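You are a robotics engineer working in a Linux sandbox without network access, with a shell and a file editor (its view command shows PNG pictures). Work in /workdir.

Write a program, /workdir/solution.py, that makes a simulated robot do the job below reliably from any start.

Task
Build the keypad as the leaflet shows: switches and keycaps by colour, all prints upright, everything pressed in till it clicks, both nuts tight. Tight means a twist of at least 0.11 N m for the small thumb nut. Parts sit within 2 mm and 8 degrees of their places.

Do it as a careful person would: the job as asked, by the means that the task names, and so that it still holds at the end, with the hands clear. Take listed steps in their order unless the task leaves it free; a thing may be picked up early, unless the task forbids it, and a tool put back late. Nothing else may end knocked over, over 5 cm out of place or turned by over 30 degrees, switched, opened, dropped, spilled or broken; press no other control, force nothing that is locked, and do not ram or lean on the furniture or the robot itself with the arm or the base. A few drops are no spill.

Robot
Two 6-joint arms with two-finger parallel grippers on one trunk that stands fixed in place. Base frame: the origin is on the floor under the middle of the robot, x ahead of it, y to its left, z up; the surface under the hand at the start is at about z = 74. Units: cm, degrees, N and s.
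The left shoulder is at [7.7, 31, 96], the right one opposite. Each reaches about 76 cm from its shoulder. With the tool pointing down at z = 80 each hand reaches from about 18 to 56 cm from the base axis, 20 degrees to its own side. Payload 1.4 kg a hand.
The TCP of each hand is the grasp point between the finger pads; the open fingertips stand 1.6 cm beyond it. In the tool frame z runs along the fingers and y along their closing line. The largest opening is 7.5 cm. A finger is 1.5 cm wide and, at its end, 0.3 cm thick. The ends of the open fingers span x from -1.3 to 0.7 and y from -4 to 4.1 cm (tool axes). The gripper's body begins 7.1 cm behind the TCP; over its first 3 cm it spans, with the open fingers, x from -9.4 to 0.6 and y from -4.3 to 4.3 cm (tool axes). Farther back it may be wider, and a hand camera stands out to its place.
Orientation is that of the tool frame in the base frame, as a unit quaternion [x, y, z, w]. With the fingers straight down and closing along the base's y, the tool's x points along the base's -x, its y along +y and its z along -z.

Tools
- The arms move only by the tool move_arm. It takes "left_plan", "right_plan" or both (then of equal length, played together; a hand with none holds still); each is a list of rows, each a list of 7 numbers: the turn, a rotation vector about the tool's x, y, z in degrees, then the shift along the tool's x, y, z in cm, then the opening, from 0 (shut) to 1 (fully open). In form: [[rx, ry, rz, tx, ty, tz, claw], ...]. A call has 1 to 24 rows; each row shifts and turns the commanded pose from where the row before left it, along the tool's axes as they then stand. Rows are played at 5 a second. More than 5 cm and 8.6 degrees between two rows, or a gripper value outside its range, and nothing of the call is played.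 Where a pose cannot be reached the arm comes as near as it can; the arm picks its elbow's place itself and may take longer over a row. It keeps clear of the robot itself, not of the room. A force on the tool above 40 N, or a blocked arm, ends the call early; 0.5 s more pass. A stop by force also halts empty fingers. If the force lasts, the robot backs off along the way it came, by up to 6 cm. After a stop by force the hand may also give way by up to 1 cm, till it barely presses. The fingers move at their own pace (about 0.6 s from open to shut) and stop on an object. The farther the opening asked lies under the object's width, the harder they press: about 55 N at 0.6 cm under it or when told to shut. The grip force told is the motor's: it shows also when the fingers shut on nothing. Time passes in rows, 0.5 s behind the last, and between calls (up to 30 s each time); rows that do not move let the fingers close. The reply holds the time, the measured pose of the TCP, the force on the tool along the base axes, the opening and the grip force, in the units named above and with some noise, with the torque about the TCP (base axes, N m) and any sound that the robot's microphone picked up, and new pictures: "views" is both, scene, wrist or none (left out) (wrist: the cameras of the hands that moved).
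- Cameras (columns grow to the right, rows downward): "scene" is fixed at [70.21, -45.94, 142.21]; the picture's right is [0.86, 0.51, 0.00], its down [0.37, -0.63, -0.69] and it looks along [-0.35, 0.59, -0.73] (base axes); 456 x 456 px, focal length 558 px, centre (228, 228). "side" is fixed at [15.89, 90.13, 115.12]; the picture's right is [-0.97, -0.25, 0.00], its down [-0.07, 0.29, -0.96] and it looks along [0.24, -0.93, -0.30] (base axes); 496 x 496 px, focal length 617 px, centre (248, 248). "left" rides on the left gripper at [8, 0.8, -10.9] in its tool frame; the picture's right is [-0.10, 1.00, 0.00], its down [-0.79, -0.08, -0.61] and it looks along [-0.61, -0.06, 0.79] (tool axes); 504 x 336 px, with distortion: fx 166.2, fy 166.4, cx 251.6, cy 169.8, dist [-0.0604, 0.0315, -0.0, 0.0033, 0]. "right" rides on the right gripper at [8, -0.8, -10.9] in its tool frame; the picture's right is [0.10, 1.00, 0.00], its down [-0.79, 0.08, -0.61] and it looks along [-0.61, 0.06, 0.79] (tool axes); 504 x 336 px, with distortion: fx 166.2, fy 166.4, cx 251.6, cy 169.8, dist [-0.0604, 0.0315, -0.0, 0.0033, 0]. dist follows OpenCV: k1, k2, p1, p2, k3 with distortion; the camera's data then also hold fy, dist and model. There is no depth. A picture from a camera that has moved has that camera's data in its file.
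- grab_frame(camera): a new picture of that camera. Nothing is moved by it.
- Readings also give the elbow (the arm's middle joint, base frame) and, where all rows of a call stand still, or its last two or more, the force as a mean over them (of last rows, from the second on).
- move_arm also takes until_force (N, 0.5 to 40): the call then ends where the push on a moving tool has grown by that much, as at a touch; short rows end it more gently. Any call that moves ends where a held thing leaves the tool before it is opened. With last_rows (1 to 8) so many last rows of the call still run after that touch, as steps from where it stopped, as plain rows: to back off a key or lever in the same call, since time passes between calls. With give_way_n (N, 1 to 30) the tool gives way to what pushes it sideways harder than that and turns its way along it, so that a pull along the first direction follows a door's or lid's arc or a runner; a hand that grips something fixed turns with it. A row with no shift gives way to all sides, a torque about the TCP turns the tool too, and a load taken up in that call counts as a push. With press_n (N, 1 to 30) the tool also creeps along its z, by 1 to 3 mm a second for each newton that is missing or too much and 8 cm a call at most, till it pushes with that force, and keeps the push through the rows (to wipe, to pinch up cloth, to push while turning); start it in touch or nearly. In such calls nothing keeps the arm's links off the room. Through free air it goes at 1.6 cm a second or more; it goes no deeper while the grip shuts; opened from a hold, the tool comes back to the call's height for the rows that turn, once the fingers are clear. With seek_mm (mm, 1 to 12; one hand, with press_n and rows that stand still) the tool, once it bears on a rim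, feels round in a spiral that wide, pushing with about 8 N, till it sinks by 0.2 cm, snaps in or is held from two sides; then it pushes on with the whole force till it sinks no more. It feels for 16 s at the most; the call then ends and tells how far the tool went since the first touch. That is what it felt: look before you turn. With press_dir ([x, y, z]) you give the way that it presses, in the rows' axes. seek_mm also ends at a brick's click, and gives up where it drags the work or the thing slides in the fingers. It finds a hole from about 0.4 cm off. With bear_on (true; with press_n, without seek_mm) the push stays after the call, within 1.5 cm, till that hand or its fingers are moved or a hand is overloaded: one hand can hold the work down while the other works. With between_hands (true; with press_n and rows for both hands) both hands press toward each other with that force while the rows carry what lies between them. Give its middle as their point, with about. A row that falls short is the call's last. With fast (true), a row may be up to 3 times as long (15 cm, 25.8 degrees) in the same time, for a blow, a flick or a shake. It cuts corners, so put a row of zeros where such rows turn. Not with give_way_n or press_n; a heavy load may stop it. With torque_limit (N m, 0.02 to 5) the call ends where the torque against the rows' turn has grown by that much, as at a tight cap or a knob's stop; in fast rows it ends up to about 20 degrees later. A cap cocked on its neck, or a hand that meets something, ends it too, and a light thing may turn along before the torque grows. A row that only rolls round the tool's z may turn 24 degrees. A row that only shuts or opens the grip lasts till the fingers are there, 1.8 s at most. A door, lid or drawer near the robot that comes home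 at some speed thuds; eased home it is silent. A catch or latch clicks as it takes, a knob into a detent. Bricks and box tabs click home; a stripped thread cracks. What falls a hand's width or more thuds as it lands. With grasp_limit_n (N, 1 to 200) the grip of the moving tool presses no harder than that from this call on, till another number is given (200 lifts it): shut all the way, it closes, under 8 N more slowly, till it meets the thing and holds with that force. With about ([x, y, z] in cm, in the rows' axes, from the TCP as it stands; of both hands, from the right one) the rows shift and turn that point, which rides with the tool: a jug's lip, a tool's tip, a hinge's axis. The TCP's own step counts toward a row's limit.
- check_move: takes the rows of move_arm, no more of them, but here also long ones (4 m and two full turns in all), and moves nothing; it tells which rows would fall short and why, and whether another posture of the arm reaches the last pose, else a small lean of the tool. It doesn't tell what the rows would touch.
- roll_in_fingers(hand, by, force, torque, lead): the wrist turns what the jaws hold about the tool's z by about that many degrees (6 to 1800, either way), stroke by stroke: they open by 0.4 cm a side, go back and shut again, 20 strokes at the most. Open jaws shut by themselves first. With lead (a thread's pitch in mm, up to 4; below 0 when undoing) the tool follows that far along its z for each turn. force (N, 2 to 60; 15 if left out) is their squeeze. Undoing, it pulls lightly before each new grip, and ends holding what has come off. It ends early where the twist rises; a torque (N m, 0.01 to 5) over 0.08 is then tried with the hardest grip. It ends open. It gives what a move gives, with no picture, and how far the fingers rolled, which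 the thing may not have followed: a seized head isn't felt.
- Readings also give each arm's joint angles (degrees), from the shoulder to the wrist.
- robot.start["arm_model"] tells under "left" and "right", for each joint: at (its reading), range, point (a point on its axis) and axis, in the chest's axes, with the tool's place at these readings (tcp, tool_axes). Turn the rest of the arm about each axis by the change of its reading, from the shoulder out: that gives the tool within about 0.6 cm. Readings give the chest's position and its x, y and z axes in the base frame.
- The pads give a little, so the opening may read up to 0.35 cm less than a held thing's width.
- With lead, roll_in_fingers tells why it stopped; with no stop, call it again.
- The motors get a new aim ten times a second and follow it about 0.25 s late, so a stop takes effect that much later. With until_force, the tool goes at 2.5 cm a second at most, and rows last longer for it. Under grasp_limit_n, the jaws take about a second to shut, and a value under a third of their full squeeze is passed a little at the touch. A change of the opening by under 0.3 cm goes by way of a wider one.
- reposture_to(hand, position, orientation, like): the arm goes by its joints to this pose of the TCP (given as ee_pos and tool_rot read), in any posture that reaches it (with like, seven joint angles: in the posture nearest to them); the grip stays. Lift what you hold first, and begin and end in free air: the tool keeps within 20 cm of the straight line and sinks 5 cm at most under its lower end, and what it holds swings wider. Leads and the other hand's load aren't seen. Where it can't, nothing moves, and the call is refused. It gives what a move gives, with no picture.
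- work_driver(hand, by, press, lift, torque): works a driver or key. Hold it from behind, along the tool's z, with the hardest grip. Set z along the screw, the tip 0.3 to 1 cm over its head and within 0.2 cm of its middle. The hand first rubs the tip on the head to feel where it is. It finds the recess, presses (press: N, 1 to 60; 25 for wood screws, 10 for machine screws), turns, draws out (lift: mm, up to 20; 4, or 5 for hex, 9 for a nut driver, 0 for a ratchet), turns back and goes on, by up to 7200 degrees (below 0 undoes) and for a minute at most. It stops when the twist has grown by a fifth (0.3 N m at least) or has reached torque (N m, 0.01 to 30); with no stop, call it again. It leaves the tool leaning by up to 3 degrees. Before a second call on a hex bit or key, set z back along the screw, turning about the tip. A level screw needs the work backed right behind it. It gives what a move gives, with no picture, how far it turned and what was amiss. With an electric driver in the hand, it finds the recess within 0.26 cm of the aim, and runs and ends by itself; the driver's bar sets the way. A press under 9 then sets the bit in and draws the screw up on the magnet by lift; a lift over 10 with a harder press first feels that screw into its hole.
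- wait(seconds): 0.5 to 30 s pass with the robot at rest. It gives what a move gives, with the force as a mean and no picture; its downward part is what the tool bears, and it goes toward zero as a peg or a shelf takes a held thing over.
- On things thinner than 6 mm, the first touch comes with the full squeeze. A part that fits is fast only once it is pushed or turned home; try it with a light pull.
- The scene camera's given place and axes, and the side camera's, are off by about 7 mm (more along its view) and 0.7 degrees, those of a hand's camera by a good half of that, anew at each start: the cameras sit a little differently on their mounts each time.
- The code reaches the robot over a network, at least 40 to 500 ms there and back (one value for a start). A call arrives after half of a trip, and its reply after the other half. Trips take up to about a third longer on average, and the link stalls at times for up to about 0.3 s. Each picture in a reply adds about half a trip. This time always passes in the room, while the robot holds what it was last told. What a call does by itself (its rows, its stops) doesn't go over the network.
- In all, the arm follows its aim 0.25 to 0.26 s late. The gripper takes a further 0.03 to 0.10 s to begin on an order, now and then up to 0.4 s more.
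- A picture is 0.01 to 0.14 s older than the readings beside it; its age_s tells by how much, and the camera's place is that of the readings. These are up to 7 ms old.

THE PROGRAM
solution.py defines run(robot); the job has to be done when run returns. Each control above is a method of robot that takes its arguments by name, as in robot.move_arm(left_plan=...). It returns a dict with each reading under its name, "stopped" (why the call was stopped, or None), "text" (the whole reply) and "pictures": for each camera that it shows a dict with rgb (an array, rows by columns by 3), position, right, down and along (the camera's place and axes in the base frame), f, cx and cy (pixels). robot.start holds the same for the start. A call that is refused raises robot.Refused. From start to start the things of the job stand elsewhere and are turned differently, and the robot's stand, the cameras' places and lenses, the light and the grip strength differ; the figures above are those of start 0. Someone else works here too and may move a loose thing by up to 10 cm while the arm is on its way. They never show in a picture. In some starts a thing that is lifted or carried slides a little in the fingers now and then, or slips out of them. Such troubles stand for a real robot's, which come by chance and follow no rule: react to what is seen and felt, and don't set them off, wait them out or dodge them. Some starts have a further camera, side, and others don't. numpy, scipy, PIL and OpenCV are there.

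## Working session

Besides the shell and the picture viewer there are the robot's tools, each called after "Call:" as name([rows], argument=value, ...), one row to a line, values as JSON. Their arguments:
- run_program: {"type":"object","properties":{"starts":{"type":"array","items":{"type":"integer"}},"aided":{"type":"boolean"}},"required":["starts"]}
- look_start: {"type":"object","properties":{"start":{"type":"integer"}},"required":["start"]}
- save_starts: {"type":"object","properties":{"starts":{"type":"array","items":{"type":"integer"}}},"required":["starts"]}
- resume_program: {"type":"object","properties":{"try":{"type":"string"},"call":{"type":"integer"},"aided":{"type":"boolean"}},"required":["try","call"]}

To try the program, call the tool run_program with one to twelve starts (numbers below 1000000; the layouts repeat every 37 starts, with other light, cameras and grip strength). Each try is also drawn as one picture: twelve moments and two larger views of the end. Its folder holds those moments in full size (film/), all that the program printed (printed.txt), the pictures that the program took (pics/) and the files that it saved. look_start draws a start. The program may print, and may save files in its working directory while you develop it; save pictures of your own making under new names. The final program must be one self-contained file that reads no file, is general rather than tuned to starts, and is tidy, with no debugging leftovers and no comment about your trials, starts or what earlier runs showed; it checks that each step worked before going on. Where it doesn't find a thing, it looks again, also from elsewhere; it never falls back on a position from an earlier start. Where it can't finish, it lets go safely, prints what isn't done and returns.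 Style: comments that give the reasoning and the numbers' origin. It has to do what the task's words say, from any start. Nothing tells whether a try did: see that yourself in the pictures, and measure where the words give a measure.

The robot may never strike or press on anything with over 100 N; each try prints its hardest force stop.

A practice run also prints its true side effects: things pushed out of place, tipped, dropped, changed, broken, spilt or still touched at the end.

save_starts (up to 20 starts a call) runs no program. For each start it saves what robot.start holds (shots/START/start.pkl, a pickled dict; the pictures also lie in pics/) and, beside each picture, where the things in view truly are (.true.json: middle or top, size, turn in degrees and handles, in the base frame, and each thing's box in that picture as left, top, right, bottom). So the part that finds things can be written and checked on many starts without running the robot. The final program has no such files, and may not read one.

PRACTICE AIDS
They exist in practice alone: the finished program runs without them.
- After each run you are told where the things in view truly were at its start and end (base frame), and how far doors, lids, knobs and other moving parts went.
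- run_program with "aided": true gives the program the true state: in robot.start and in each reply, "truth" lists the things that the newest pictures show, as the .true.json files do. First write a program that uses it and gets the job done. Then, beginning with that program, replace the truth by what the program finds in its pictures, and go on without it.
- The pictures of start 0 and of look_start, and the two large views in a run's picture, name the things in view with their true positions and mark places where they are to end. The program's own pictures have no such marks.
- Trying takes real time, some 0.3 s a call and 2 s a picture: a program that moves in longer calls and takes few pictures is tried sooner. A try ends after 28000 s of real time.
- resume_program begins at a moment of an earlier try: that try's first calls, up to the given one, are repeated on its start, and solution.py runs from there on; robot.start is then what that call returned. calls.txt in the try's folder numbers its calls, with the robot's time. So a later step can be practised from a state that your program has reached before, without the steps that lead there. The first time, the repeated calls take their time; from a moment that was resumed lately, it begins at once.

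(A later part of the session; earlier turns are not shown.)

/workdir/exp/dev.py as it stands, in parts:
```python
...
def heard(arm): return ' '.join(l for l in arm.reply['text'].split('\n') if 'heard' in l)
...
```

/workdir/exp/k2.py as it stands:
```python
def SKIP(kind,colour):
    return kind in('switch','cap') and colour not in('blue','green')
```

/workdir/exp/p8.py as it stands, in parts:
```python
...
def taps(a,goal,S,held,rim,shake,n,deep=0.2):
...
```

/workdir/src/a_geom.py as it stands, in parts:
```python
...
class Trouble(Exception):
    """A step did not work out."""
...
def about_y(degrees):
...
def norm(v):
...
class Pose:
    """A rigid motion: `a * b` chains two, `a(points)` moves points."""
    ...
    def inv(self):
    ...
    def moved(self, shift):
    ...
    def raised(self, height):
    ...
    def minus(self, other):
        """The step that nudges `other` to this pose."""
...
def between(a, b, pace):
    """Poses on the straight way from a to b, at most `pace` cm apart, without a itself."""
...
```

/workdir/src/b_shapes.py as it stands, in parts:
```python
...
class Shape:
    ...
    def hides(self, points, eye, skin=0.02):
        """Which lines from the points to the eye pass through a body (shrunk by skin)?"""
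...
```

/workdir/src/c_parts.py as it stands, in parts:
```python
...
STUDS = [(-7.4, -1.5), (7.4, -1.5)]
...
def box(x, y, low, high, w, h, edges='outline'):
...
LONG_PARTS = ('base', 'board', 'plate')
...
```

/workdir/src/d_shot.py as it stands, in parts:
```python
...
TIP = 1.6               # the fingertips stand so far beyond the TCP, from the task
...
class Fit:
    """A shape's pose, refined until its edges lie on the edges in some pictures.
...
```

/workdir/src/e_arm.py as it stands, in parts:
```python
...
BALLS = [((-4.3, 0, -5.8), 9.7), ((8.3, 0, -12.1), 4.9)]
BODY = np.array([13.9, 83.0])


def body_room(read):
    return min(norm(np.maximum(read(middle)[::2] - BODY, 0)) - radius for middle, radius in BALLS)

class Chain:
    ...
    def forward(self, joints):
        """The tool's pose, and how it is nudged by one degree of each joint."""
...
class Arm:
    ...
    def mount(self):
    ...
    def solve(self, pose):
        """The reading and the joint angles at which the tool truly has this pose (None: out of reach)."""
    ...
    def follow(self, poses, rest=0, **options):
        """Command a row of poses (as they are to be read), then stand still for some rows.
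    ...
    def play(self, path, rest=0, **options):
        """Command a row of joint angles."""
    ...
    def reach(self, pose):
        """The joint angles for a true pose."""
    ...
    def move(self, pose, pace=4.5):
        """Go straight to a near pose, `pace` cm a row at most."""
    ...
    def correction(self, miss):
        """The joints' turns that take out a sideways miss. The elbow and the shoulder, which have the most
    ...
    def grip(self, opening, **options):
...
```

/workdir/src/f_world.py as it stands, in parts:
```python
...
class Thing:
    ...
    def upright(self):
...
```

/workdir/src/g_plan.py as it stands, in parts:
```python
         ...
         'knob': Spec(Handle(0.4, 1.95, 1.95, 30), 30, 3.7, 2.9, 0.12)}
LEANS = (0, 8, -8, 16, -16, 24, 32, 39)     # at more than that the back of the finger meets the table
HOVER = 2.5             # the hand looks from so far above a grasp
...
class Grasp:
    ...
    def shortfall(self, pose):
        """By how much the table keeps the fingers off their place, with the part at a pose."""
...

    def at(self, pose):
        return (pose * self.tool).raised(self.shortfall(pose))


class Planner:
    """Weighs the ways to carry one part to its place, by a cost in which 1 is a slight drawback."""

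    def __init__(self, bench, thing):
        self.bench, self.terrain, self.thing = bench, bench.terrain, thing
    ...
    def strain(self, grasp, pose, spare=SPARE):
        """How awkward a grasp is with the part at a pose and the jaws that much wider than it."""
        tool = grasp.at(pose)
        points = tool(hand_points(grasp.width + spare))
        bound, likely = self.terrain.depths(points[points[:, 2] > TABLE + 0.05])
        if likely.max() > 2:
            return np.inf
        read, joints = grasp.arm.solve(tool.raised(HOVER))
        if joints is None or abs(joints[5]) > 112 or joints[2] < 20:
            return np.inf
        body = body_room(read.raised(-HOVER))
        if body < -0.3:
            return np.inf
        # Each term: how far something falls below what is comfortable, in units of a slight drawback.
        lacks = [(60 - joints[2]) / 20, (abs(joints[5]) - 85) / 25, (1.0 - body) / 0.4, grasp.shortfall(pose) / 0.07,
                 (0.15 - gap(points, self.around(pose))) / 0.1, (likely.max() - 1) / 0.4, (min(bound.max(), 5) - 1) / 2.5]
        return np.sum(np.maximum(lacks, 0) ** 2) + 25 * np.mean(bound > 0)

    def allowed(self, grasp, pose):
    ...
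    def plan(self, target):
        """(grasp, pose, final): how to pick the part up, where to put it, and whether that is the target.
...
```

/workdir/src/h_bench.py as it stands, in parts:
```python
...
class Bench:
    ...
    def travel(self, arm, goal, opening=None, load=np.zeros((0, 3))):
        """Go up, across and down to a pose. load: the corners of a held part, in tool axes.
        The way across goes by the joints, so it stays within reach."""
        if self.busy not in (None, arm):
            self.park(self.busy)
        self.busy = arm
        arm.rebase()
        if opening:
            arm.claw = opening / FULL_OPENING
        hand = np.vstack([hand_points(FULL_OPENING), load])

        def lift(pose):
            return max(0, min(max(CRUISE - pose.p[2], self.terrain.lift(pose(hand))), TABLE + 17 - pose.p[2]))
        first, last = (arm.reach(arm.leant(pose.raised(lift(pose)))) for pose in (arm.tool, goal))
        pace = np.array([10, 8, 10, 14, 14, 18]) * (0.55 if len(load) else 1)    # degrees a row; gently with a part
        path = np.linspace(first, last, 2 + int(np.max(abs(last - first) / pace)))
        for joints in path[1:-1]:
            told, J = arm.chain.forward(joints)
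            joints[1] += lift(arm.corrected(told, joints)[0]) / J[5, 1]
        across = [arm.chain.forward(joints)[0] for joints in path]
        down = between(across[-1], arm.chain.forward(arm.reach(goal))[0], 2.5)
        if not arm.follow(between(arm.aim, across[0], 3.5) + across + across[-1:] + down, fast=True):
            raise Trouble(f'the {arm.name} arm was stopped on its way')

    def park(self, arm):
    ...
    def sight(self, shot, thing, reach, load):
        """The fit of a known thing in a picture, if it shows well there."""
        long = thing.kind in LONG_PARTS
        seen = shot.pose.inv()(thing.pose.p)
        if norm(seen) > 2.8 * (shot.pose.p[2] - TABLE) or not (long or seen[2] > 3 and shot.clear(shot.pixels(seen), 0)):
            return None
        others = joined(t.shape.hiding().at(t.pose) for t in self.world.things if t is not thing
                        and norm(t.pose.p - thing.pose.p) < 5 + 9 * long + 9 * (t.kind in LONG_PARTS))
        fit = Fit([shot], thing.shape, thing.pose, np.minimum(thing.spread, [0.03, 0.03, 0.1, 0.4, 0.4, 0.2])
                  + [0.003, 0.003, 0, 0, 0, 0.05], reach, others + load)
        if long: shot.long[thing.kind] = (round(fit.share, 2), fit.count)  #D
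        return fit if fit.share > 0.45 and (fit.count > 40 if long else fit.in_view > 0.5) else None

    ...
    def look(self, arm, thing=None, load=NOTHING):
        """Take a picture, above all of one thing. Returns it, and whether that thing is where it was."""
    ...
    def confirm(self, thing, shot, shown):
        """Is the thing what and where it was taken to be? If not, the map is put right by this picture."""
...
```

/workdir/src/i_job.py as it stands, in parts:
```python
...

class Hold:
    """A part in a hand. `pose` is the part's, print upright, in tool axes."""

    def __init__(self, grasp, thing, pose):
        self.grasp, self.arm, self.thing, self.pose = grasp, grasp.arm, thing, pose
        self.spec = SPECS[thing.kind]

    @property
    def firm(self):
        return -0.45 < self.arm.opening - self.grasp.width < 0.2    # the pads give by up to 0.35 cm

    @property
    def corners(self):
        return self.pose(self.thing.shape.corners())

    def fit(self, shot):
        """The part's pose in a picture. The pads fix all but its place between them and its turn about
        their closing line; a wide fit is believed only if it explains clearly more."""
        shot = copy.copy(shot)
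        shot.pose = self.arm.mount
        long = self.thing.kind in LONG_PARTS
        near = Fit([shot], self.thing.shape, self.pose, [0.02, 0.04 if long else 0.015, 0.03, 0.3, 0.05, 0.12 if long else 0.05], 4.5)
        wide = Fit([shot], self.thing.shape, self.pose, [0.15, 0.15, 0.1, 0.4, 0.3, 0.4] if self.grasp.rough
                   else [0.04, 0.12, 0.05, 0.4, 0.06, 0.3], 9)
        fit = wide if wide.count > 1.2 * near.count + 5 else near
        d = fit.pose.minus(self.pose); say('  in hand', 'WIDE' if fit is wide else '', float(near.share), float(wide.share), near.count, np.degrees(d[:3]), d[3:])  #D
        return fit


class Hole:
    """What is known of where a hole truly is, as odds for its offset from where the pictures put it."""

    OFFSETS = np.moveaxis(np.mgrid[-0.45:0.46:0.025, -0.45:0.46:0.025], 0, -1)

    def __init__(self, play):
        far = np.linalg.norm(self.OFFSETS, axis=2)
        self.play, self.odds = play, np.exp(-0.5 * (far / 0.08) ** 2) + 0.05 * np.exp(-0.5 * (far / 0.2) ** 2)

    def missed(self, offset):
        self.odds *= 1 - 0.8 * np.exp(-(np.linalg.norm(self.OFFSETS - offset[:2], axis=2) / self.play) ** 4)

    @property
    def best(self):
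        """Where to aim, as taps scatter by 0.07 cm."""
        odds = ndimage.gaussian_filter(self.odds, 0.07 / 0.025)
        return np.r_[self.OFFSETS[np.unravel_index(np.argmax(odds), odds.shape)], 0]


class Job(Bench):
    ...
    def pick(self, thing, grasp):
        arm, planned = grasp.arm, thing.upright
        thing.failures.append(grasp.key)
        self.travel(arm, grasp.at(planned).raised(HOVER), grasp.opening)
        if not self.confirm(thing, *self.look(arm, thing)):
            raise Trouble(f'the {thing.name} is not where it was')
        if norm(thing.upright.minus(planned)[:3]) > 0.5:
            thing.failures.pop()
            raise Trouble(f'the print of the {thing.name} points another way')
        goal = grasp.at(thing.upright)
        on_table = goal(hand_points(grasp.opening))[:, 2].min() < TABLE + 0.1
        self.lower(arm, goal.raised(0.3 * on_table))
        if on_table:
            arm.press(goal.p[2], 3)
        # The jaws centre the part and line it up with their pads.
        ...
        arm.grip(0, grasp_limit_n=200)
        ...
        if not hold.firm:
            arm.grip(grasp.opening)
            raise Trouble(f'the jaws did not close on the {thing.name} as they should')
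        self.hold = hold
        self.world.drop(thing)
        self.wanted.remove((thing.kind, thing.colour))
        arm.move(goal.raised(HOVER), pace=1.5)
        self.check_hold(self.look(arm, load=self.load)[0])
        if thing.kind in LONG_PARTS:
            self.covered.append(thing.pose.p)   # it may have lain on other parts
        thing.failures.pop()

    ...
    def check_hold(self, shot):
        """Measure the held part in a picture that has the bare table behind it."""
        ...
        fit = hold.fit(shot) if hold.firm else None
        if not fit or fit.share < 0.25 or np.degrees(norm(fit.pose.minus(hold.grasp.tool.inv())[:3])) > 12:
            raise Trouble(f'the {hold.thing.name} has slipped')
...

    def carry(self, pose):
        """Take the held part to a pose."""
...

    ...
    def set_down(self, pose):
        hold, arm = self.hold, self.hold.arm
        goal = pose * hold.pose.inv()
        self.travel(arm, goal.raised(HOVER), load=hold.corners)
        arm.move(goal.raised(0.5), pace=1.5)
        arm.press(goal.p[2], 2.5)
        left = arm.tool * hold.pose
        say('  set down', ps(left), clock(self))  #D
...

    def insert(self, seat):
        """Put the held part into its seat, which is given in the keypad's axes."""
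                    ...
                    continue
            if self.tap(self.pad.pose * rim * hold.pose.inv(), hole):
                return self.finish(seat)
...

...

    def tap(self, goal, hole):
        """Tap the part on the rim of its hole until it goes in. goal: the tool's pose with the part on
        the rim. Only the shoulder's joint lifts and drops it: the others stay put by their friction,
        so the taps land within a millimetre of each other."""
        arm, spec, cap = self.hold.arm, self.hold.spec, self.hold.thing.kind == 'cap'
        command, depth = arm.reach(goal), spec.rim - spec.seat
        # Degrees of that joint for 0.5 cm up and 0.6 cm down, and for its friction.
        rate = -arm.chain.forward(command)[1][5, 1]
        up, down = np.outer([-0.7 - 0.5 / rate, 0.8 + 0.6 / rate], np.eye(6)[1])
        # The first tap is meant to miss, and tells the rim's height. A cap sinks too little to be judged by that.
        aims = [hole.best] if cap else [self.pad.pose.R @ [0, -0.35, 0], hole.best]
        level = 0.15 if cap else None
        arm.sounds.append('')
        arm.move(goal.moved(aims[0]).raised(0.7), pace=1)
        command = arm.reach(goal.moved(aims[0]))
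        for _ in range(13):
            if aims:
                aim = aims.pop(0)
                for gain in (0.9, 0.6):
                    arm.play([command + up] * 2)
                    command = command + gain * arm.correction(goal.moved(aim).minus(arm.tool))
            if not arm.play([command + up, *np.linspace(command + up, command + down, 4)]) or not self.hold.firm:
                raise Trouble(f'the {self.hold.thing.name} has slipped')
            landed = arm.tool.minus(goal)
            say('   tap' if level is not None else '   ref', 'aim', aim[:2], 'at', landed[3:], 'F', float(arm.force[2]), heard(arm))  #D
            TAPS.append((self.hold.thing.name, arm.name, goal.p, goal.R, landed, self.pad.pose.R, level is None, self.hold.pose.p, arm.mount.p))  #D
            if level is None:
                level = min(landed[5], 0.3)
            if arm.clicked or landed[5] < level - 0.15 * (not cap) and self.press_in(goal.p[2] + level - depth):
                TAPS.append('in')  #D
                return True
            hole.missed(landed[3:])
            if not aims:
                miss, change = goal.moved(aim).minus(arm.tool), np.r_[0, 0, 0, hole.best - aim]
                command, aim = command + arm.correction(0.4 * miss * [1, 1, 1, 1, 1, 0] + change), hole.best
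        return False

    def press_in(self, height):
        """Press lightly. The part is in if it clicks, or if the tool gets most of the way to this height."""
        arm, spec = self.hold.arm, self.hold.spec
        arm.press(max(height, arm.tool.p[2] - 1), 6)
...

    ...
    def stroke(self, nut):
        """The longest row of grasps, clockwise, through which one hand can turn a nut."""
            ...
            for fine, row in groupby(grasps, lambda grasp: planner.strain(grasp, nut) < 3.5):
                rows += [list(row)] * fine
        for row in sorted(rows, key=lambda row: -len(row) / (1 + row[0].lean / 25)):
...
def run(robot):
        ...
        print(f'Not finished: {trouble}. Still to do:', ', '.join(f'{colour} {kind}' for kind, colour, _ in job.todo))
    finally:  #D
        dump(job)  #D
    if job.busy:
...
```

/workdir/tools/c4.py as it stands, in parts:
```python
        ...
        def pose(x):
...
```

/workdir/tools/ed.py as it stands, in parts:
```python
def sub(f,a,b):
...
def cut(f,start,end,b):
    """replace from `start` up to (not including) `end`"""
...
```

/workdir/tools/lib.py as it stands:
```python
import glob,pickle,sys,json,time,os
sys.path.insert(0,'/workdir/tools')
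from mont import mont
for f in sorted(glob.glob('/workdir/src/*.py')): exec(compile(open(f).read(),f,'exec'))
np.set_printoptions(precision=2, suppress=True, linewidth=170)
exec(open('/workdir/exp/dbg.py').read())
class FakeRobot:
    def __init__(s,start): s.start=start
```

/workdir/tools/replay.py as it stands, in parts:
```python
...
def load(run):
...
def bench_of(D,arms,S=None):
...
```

View /tmp/show.png

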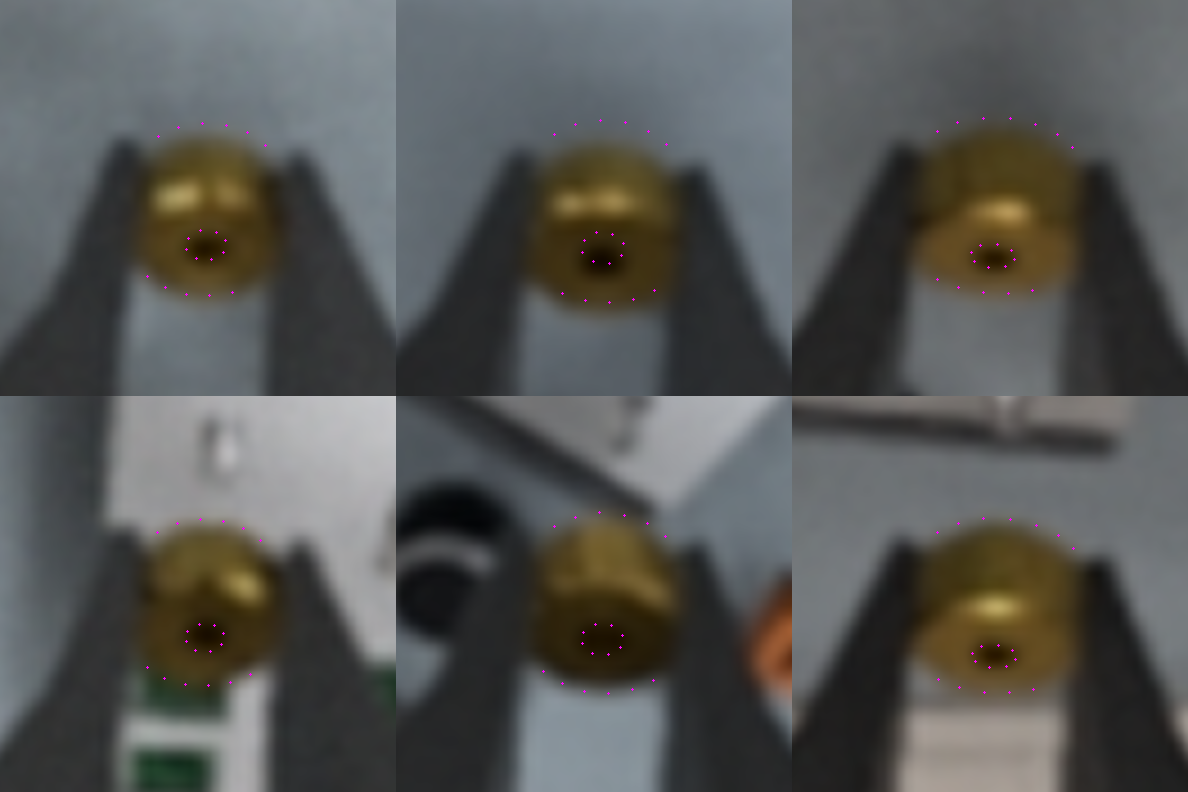

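```bash
cd /workdir; python - <<'E'
import sys; sys.path.insert(0,'tools')
from ed import *
sub('src/e_arm.py','''BODY = np.array([13.9, 83.0])
''','''BODY = np.array([13.9, 83.0])
# The body as the hand cameras see it: a slab that overhangs the table's near edge.
SLAB_FRONT = 17.3
SLAB = box(0, 0, 81.5, 85.2, 2 * SLAB_FRONT, 100, 'none')
''')
sub('src/g_plan.py',"LEANS = (0, 8, -8, 16, -16, 24, 32, 39)     # at more than that the back of the finger meets the table",
"LEANS = (0, 8, -8, 16, -16, 24, -24, 32, -32, 39)       # at more than that the hand meets the table")
sub('src/g_plan.py','''    def at(self, pose):
        return (pose * self.tool).raised(self.shortfall(pose))
''','''    def at(self, pose):
        return (pose * self.tool).raised(self.shortfall(pose))

    def blind(self, pose):
        """Does the robot's body hide the part from the hand's camera?"""
        tool = pose * self.tool
        return SLAB.hides(tool.p[None], tool.raised(HOVER)(self.arm.mount.p))[0]
''')
sub('src/g_plan.py',"+ 25 * np.mean(bound > 0)\n","+ 25 * np.mean(bound > 0) + 3 * grasp.blind(pose)\n")
# travel: keep the load out from under the slab
sub('src/h_bench.py','''        across = [arm.chain.forward(joints)[0] for joints in path]
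        down = between(across[-1], arm.chain.forward(arm.reach(goal))[0], 2.5)
        if not arm.follow(between(arm.aim, across[0], 3.5) + across + across[-1:] + down, fast=True):
            raise Trouble(f'the {arm.name} arm was stopped on its way')
''','''
        def out(pose):
            """The robot keeps its hands off its body, but knows nothing of a long part in them."""
            return pose.moved([np.max(SLAB_FRONT + 2 - pose(load)[:, 0], initial=0), 0, 0])
        across, end = [out(arm.chain.forward(joints)[0]) for joints in path], arm.chain.forward(arm.reach(goal))[0]
        poses = [*between(arm.aim, out(arm.aim), 1), *between(out(arm.aim), across[0], 3.5), *across, across[-1],
                 *between(across[-1], out(end), 2.5), *between(out(end), end, 1)]
        if not arm.follow(poses, fast=True):
            raise Trouble(f'the {arm.name} arm was stopped on its way')
''')
sub('src/h_bench.py',"reach, others + load)","reach, others + load + SLAB)")
cut('src/i_job.py','''    def fit(self, shot):''','''class Hole:''','''    def fit(self, shot):
        """The part's pose in a picture. The pads fix all but its place between them and its turn about
        their closing line; a wide fit is believed only if it explains clearly more. A small part's
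        size tells too little of its distance, so its height in the jaws is left to be felt."""
        shot = copy.copy(shot)
        shot.pose = self.arm.mount
        if self.thing.kind not in LONG_PARTS:
            near, wide = [0.02, 0.015, 0.03, 0.3, 0.05, 0.03], [0.04, 0.12, 0.05, 0.4, 0.06, 0.03]
        else:
            near = [0.02, 0.04, 0.03, 0.3, 0.05, 0.12]
            wide = [0.15, 0.15, 0.1, 0.4, 0.3, 0.4] if self.grasp.rough else [0.04, 0.12, 0.05, 0.4, 0.06, 0.3]
        best, pads = Fit([shot], self.thing.shape, self.pose, near, 4.5), Pose([0, 0, TIP - 0.3])
        first = best  #D
        for swing in (0, -10, 10, -20, 20, -30, 30):
            if not swing or best.share < 0.55:
                fit = Fit([shot], self.thing.shape, pads * Pose(R=about_y(swing)) * pads.inv() * self.pose, wide, 9)
                if fit.count > 1.2 * best.count + 5:
                    best = fit
        d = best.pose.minus(self.pose); say('  in hand', 'WIDE' if best is not first else '', float(first.share), float(best.share), best.count, np.degrees(d[:3]), d[3:])  #D
        return best


''')
cut('src/i_job.py','''        if not self.confirm(thing, *self.look(arm, thing)):''','''        if norm(thing.upright.minus(planned)''','''        shot, shown = self.look(arm, thing)
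        if not (grasp.blind(planned) or self.confirm(thing, shot, shown)):
            raise Trouble(f'the {thing.name} is not where it was')
''')
sub('src/i_job.py','''            arm.grip(grasp.opening)
            raise Trouble(f'the jaws did''','''            arm.grip(grasp.opening)
            thing.sure = False
            raise Trouble(f'the jaws did''')
sub('src/i_job.py','''        arm.move(goal.raised(HOVER), pace=1.5)
        self.check_hold(''','''        arm.move(goal.raised(HOVER), pace=1.5)
        if grasp.blind(planned):
            self.travel(arm, goal.moved([9, 0, 5]), load=hold.corners)
        self.check_hold(''')
cut('src/i_job.py','''        if not fit or fit.share < 0.25''','''    def carry(''','''        shown = fit and fit.share > 0.42
        if shown:
            hold.pose = fit.pose
        if not shown or np.degrees(norm(hold.pose.minus(hold.grasp.tool.inv())[:3])) > 12:
            raise Trouble(f'the {hold.thing.name} has slipped')

''')
sub('src/i_job.py','''        goal = pose * hold.pose.inv()
        self.travel(arm, goal.raised(HOVER), load=hold.corners)
''','''        goal = pose * hold.pose.inv()
        if not arm.solve(goal.raised(HOVER))[0]:
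            goal = hold.grasp.at(pose)      # the table will turn a part that hangs askew back
        self.travel(arm, goal.raised(HOVER), load=hold.corners)
''')
cut('src/i_job.py','''    def tap(self, goal, hole):''','''    def press_in(''','''    def tap(self, goal, hole):
        """Tap the part on the rim of its hole until it goes in. goal: the tool's pose with the part on
        the rim. Only the shoulder's joint lifts and drops it: the others stay put by their friction,
        so the taps land within a millimetre of each other."""
        hold, arm, kind = self.hold, self.hold.arm, self.hold.thing.kind
        # The first tap is meant to miss, and tells the rim's height. A cap sinks too little to be judged by that.
        aim = hole.best if kind == 'cap' else self.pad.pose.R @ [0, -0.35, 0]
        level, far = None, True
        arm.sounds.append('')
        arm.move(goal.moved(aim).raised(0.7), pace=1)
        command = arm.reach(goal.moved(aim))
        # Degrees of that joint for 0.5 cm up and 0.6 cm down, and for its friction.
        rate = -arm.chain.forward(command)[1][5, 1]
        up, down = np.outer([-0.7 - 0.5 / rate, 0.8 + 0.6 / rate], np.eye(6)[1])
        for _ in range(13):
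            for gain in (0.9, 0.6) if far else ():
                arm.play([command + up] * 2)
                miss = goal.moved(aim).minus(arm.tool)
                if norm(miss[3:5]) > 2:
                    raise Trouble(f'something holds the {hold.thing.name} back')
                command = command + gain * arm.correction(miss)
            if not arm.play([command + up, *np.linspace(command + up, command + down, 4)]) or not hold.firm:
                raise Trouble(f'the {hold.thing.name} has slipped')
            landed = arm.tool.minus(goal)
            say('   tap' if level is not None else '   ref', 'aim', aim[:2], 'at', landed[3:], 'F', float(arm.force[2]), heard(arm))  #D
            TAPS.append((hold.thing.name, arm.name, goal.p, goal.R, landed, self.pad.pose.R, level is None, hold.pose.p, arm.mount.p))  #D
            rim = level or (np.clip(landed[5], -0.2, 0.3) if kind in LONG_PARTS else landed[5])
            sunk = landed[5] < (0.15 if kind == 'cap' else rim - 0.15)
            if arm.clicked or sunk and self.press_in(goal.p[2] + rim - (hold.spec.rim - hold.spec.seat)):
                TAPS.append('in')  #D
                return True
            hole.missed(landed[3:])
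            far = level is None
            if far and kind not in LONG_PARTS:
                # A part that touches too early or too late lies elsewhere on the camera's line of sight.
                ray = goal(hold.pose.p) - goal(arm.mount.p)
                shift = ray / ray[2] * np.clip(rim + SINK, -0.5, 0.5)
                goal, hold.pose, rim = goal.moved(shift), hold.pose.moved(-shift @ goal.R), rim - shift[2]
                command = command + np.eye(6)[1] * -shift[2] / rate
            if not far:
                miss = 0.4 * goal.moved(aim).minus(arm.tool) * [1, 1, 1, 1, 1, 0]
                command = command + arm.correction(miss + np.r_[0, 0, 0, hole.best - aim])
            level, aim = rim, hole.best
        return False

''')
sub('src/i_job.py','''class Hold:
''','''SINK = 0.1              # cm by which the soft arm reads too low under the push of a tap


class Hold:
''')
sub('src/i_job.py','''            if self.tap(self.pad.pose * rim * hold.pose.inv(), hole):''','''            # Long parts are found to go in 0.1 cm nearer to the camera than it tells.
            if self.tap(self.pad.pose * rim * hold.pose.inv() * Pose([0.1 * long, 0, 0]), hole):''')
sub('src/i_job.py',"rows += [list(row)] * fine","rows += [list(row)] if fine else []")
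sub('src/i_job.py','''    finally:  #D
''','''    except Exception as error:  #D
        import traceback; say('CRASH', traceback.format_exc()); print('CRASH', repr(error)[:100])  #D
    finally:  #D
''')
E
grep -n "level or" src/i_job.py; ./build.sh exp/k2.py
cat > tools/u4.py <<'E'
from replay import *
def say(*a): print(*a)
import lib; lib.say=say
D,arms=load('024_start22'); b=bench_of(D,arms,[s for s in D["shots"] if s["n"]==33][-1])
th=[t for t in b.world.things if t.kind=='board'][0]; t0=time.time(); Planner(b,th).plan(b.pad.pose*Pose([0,0,1.77])); print(time.time()-t0)
for run in('024_start2','024_start5','024_start12','024_start34'):
    D,arms=load(run); b=bench_of(D,arms)
    for place in STUDS:
        t0=time.time(); r=Job.stroke(b,b.pad.pose*Pose([*place,2.65])); print(run,r[0].arm.name,r[0].lean,len(r)*8,round(time.time()-t0,1))
E
cd tools; OMP_NUM_THREADS=1 python u4.py
```

```text
292:            rim = level or (np.clip(landed[5], -0.2, 0.3) if kind in LONG_PARTS else landed[5])
  plan board cost 19.184440006854242 left 270 -24 (-6.0, 1.5, 0) ('via', '[35.87 13.58 75.71 yaw 0.9 tilt 0.2]', 'left', 0, 0, 4)
10.164150953292847
024_start2 left 0 240 1.4
024_start2 left 0 240 1.2
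024_start5 left 0 232 1.5
024_start5 left 16 176 2.5
024_start12 right 16 176 2.2
024_start12 left 0 232 1.1
024_start34 right 8 224 2.2
024_start34 left 0 232 1.8
```

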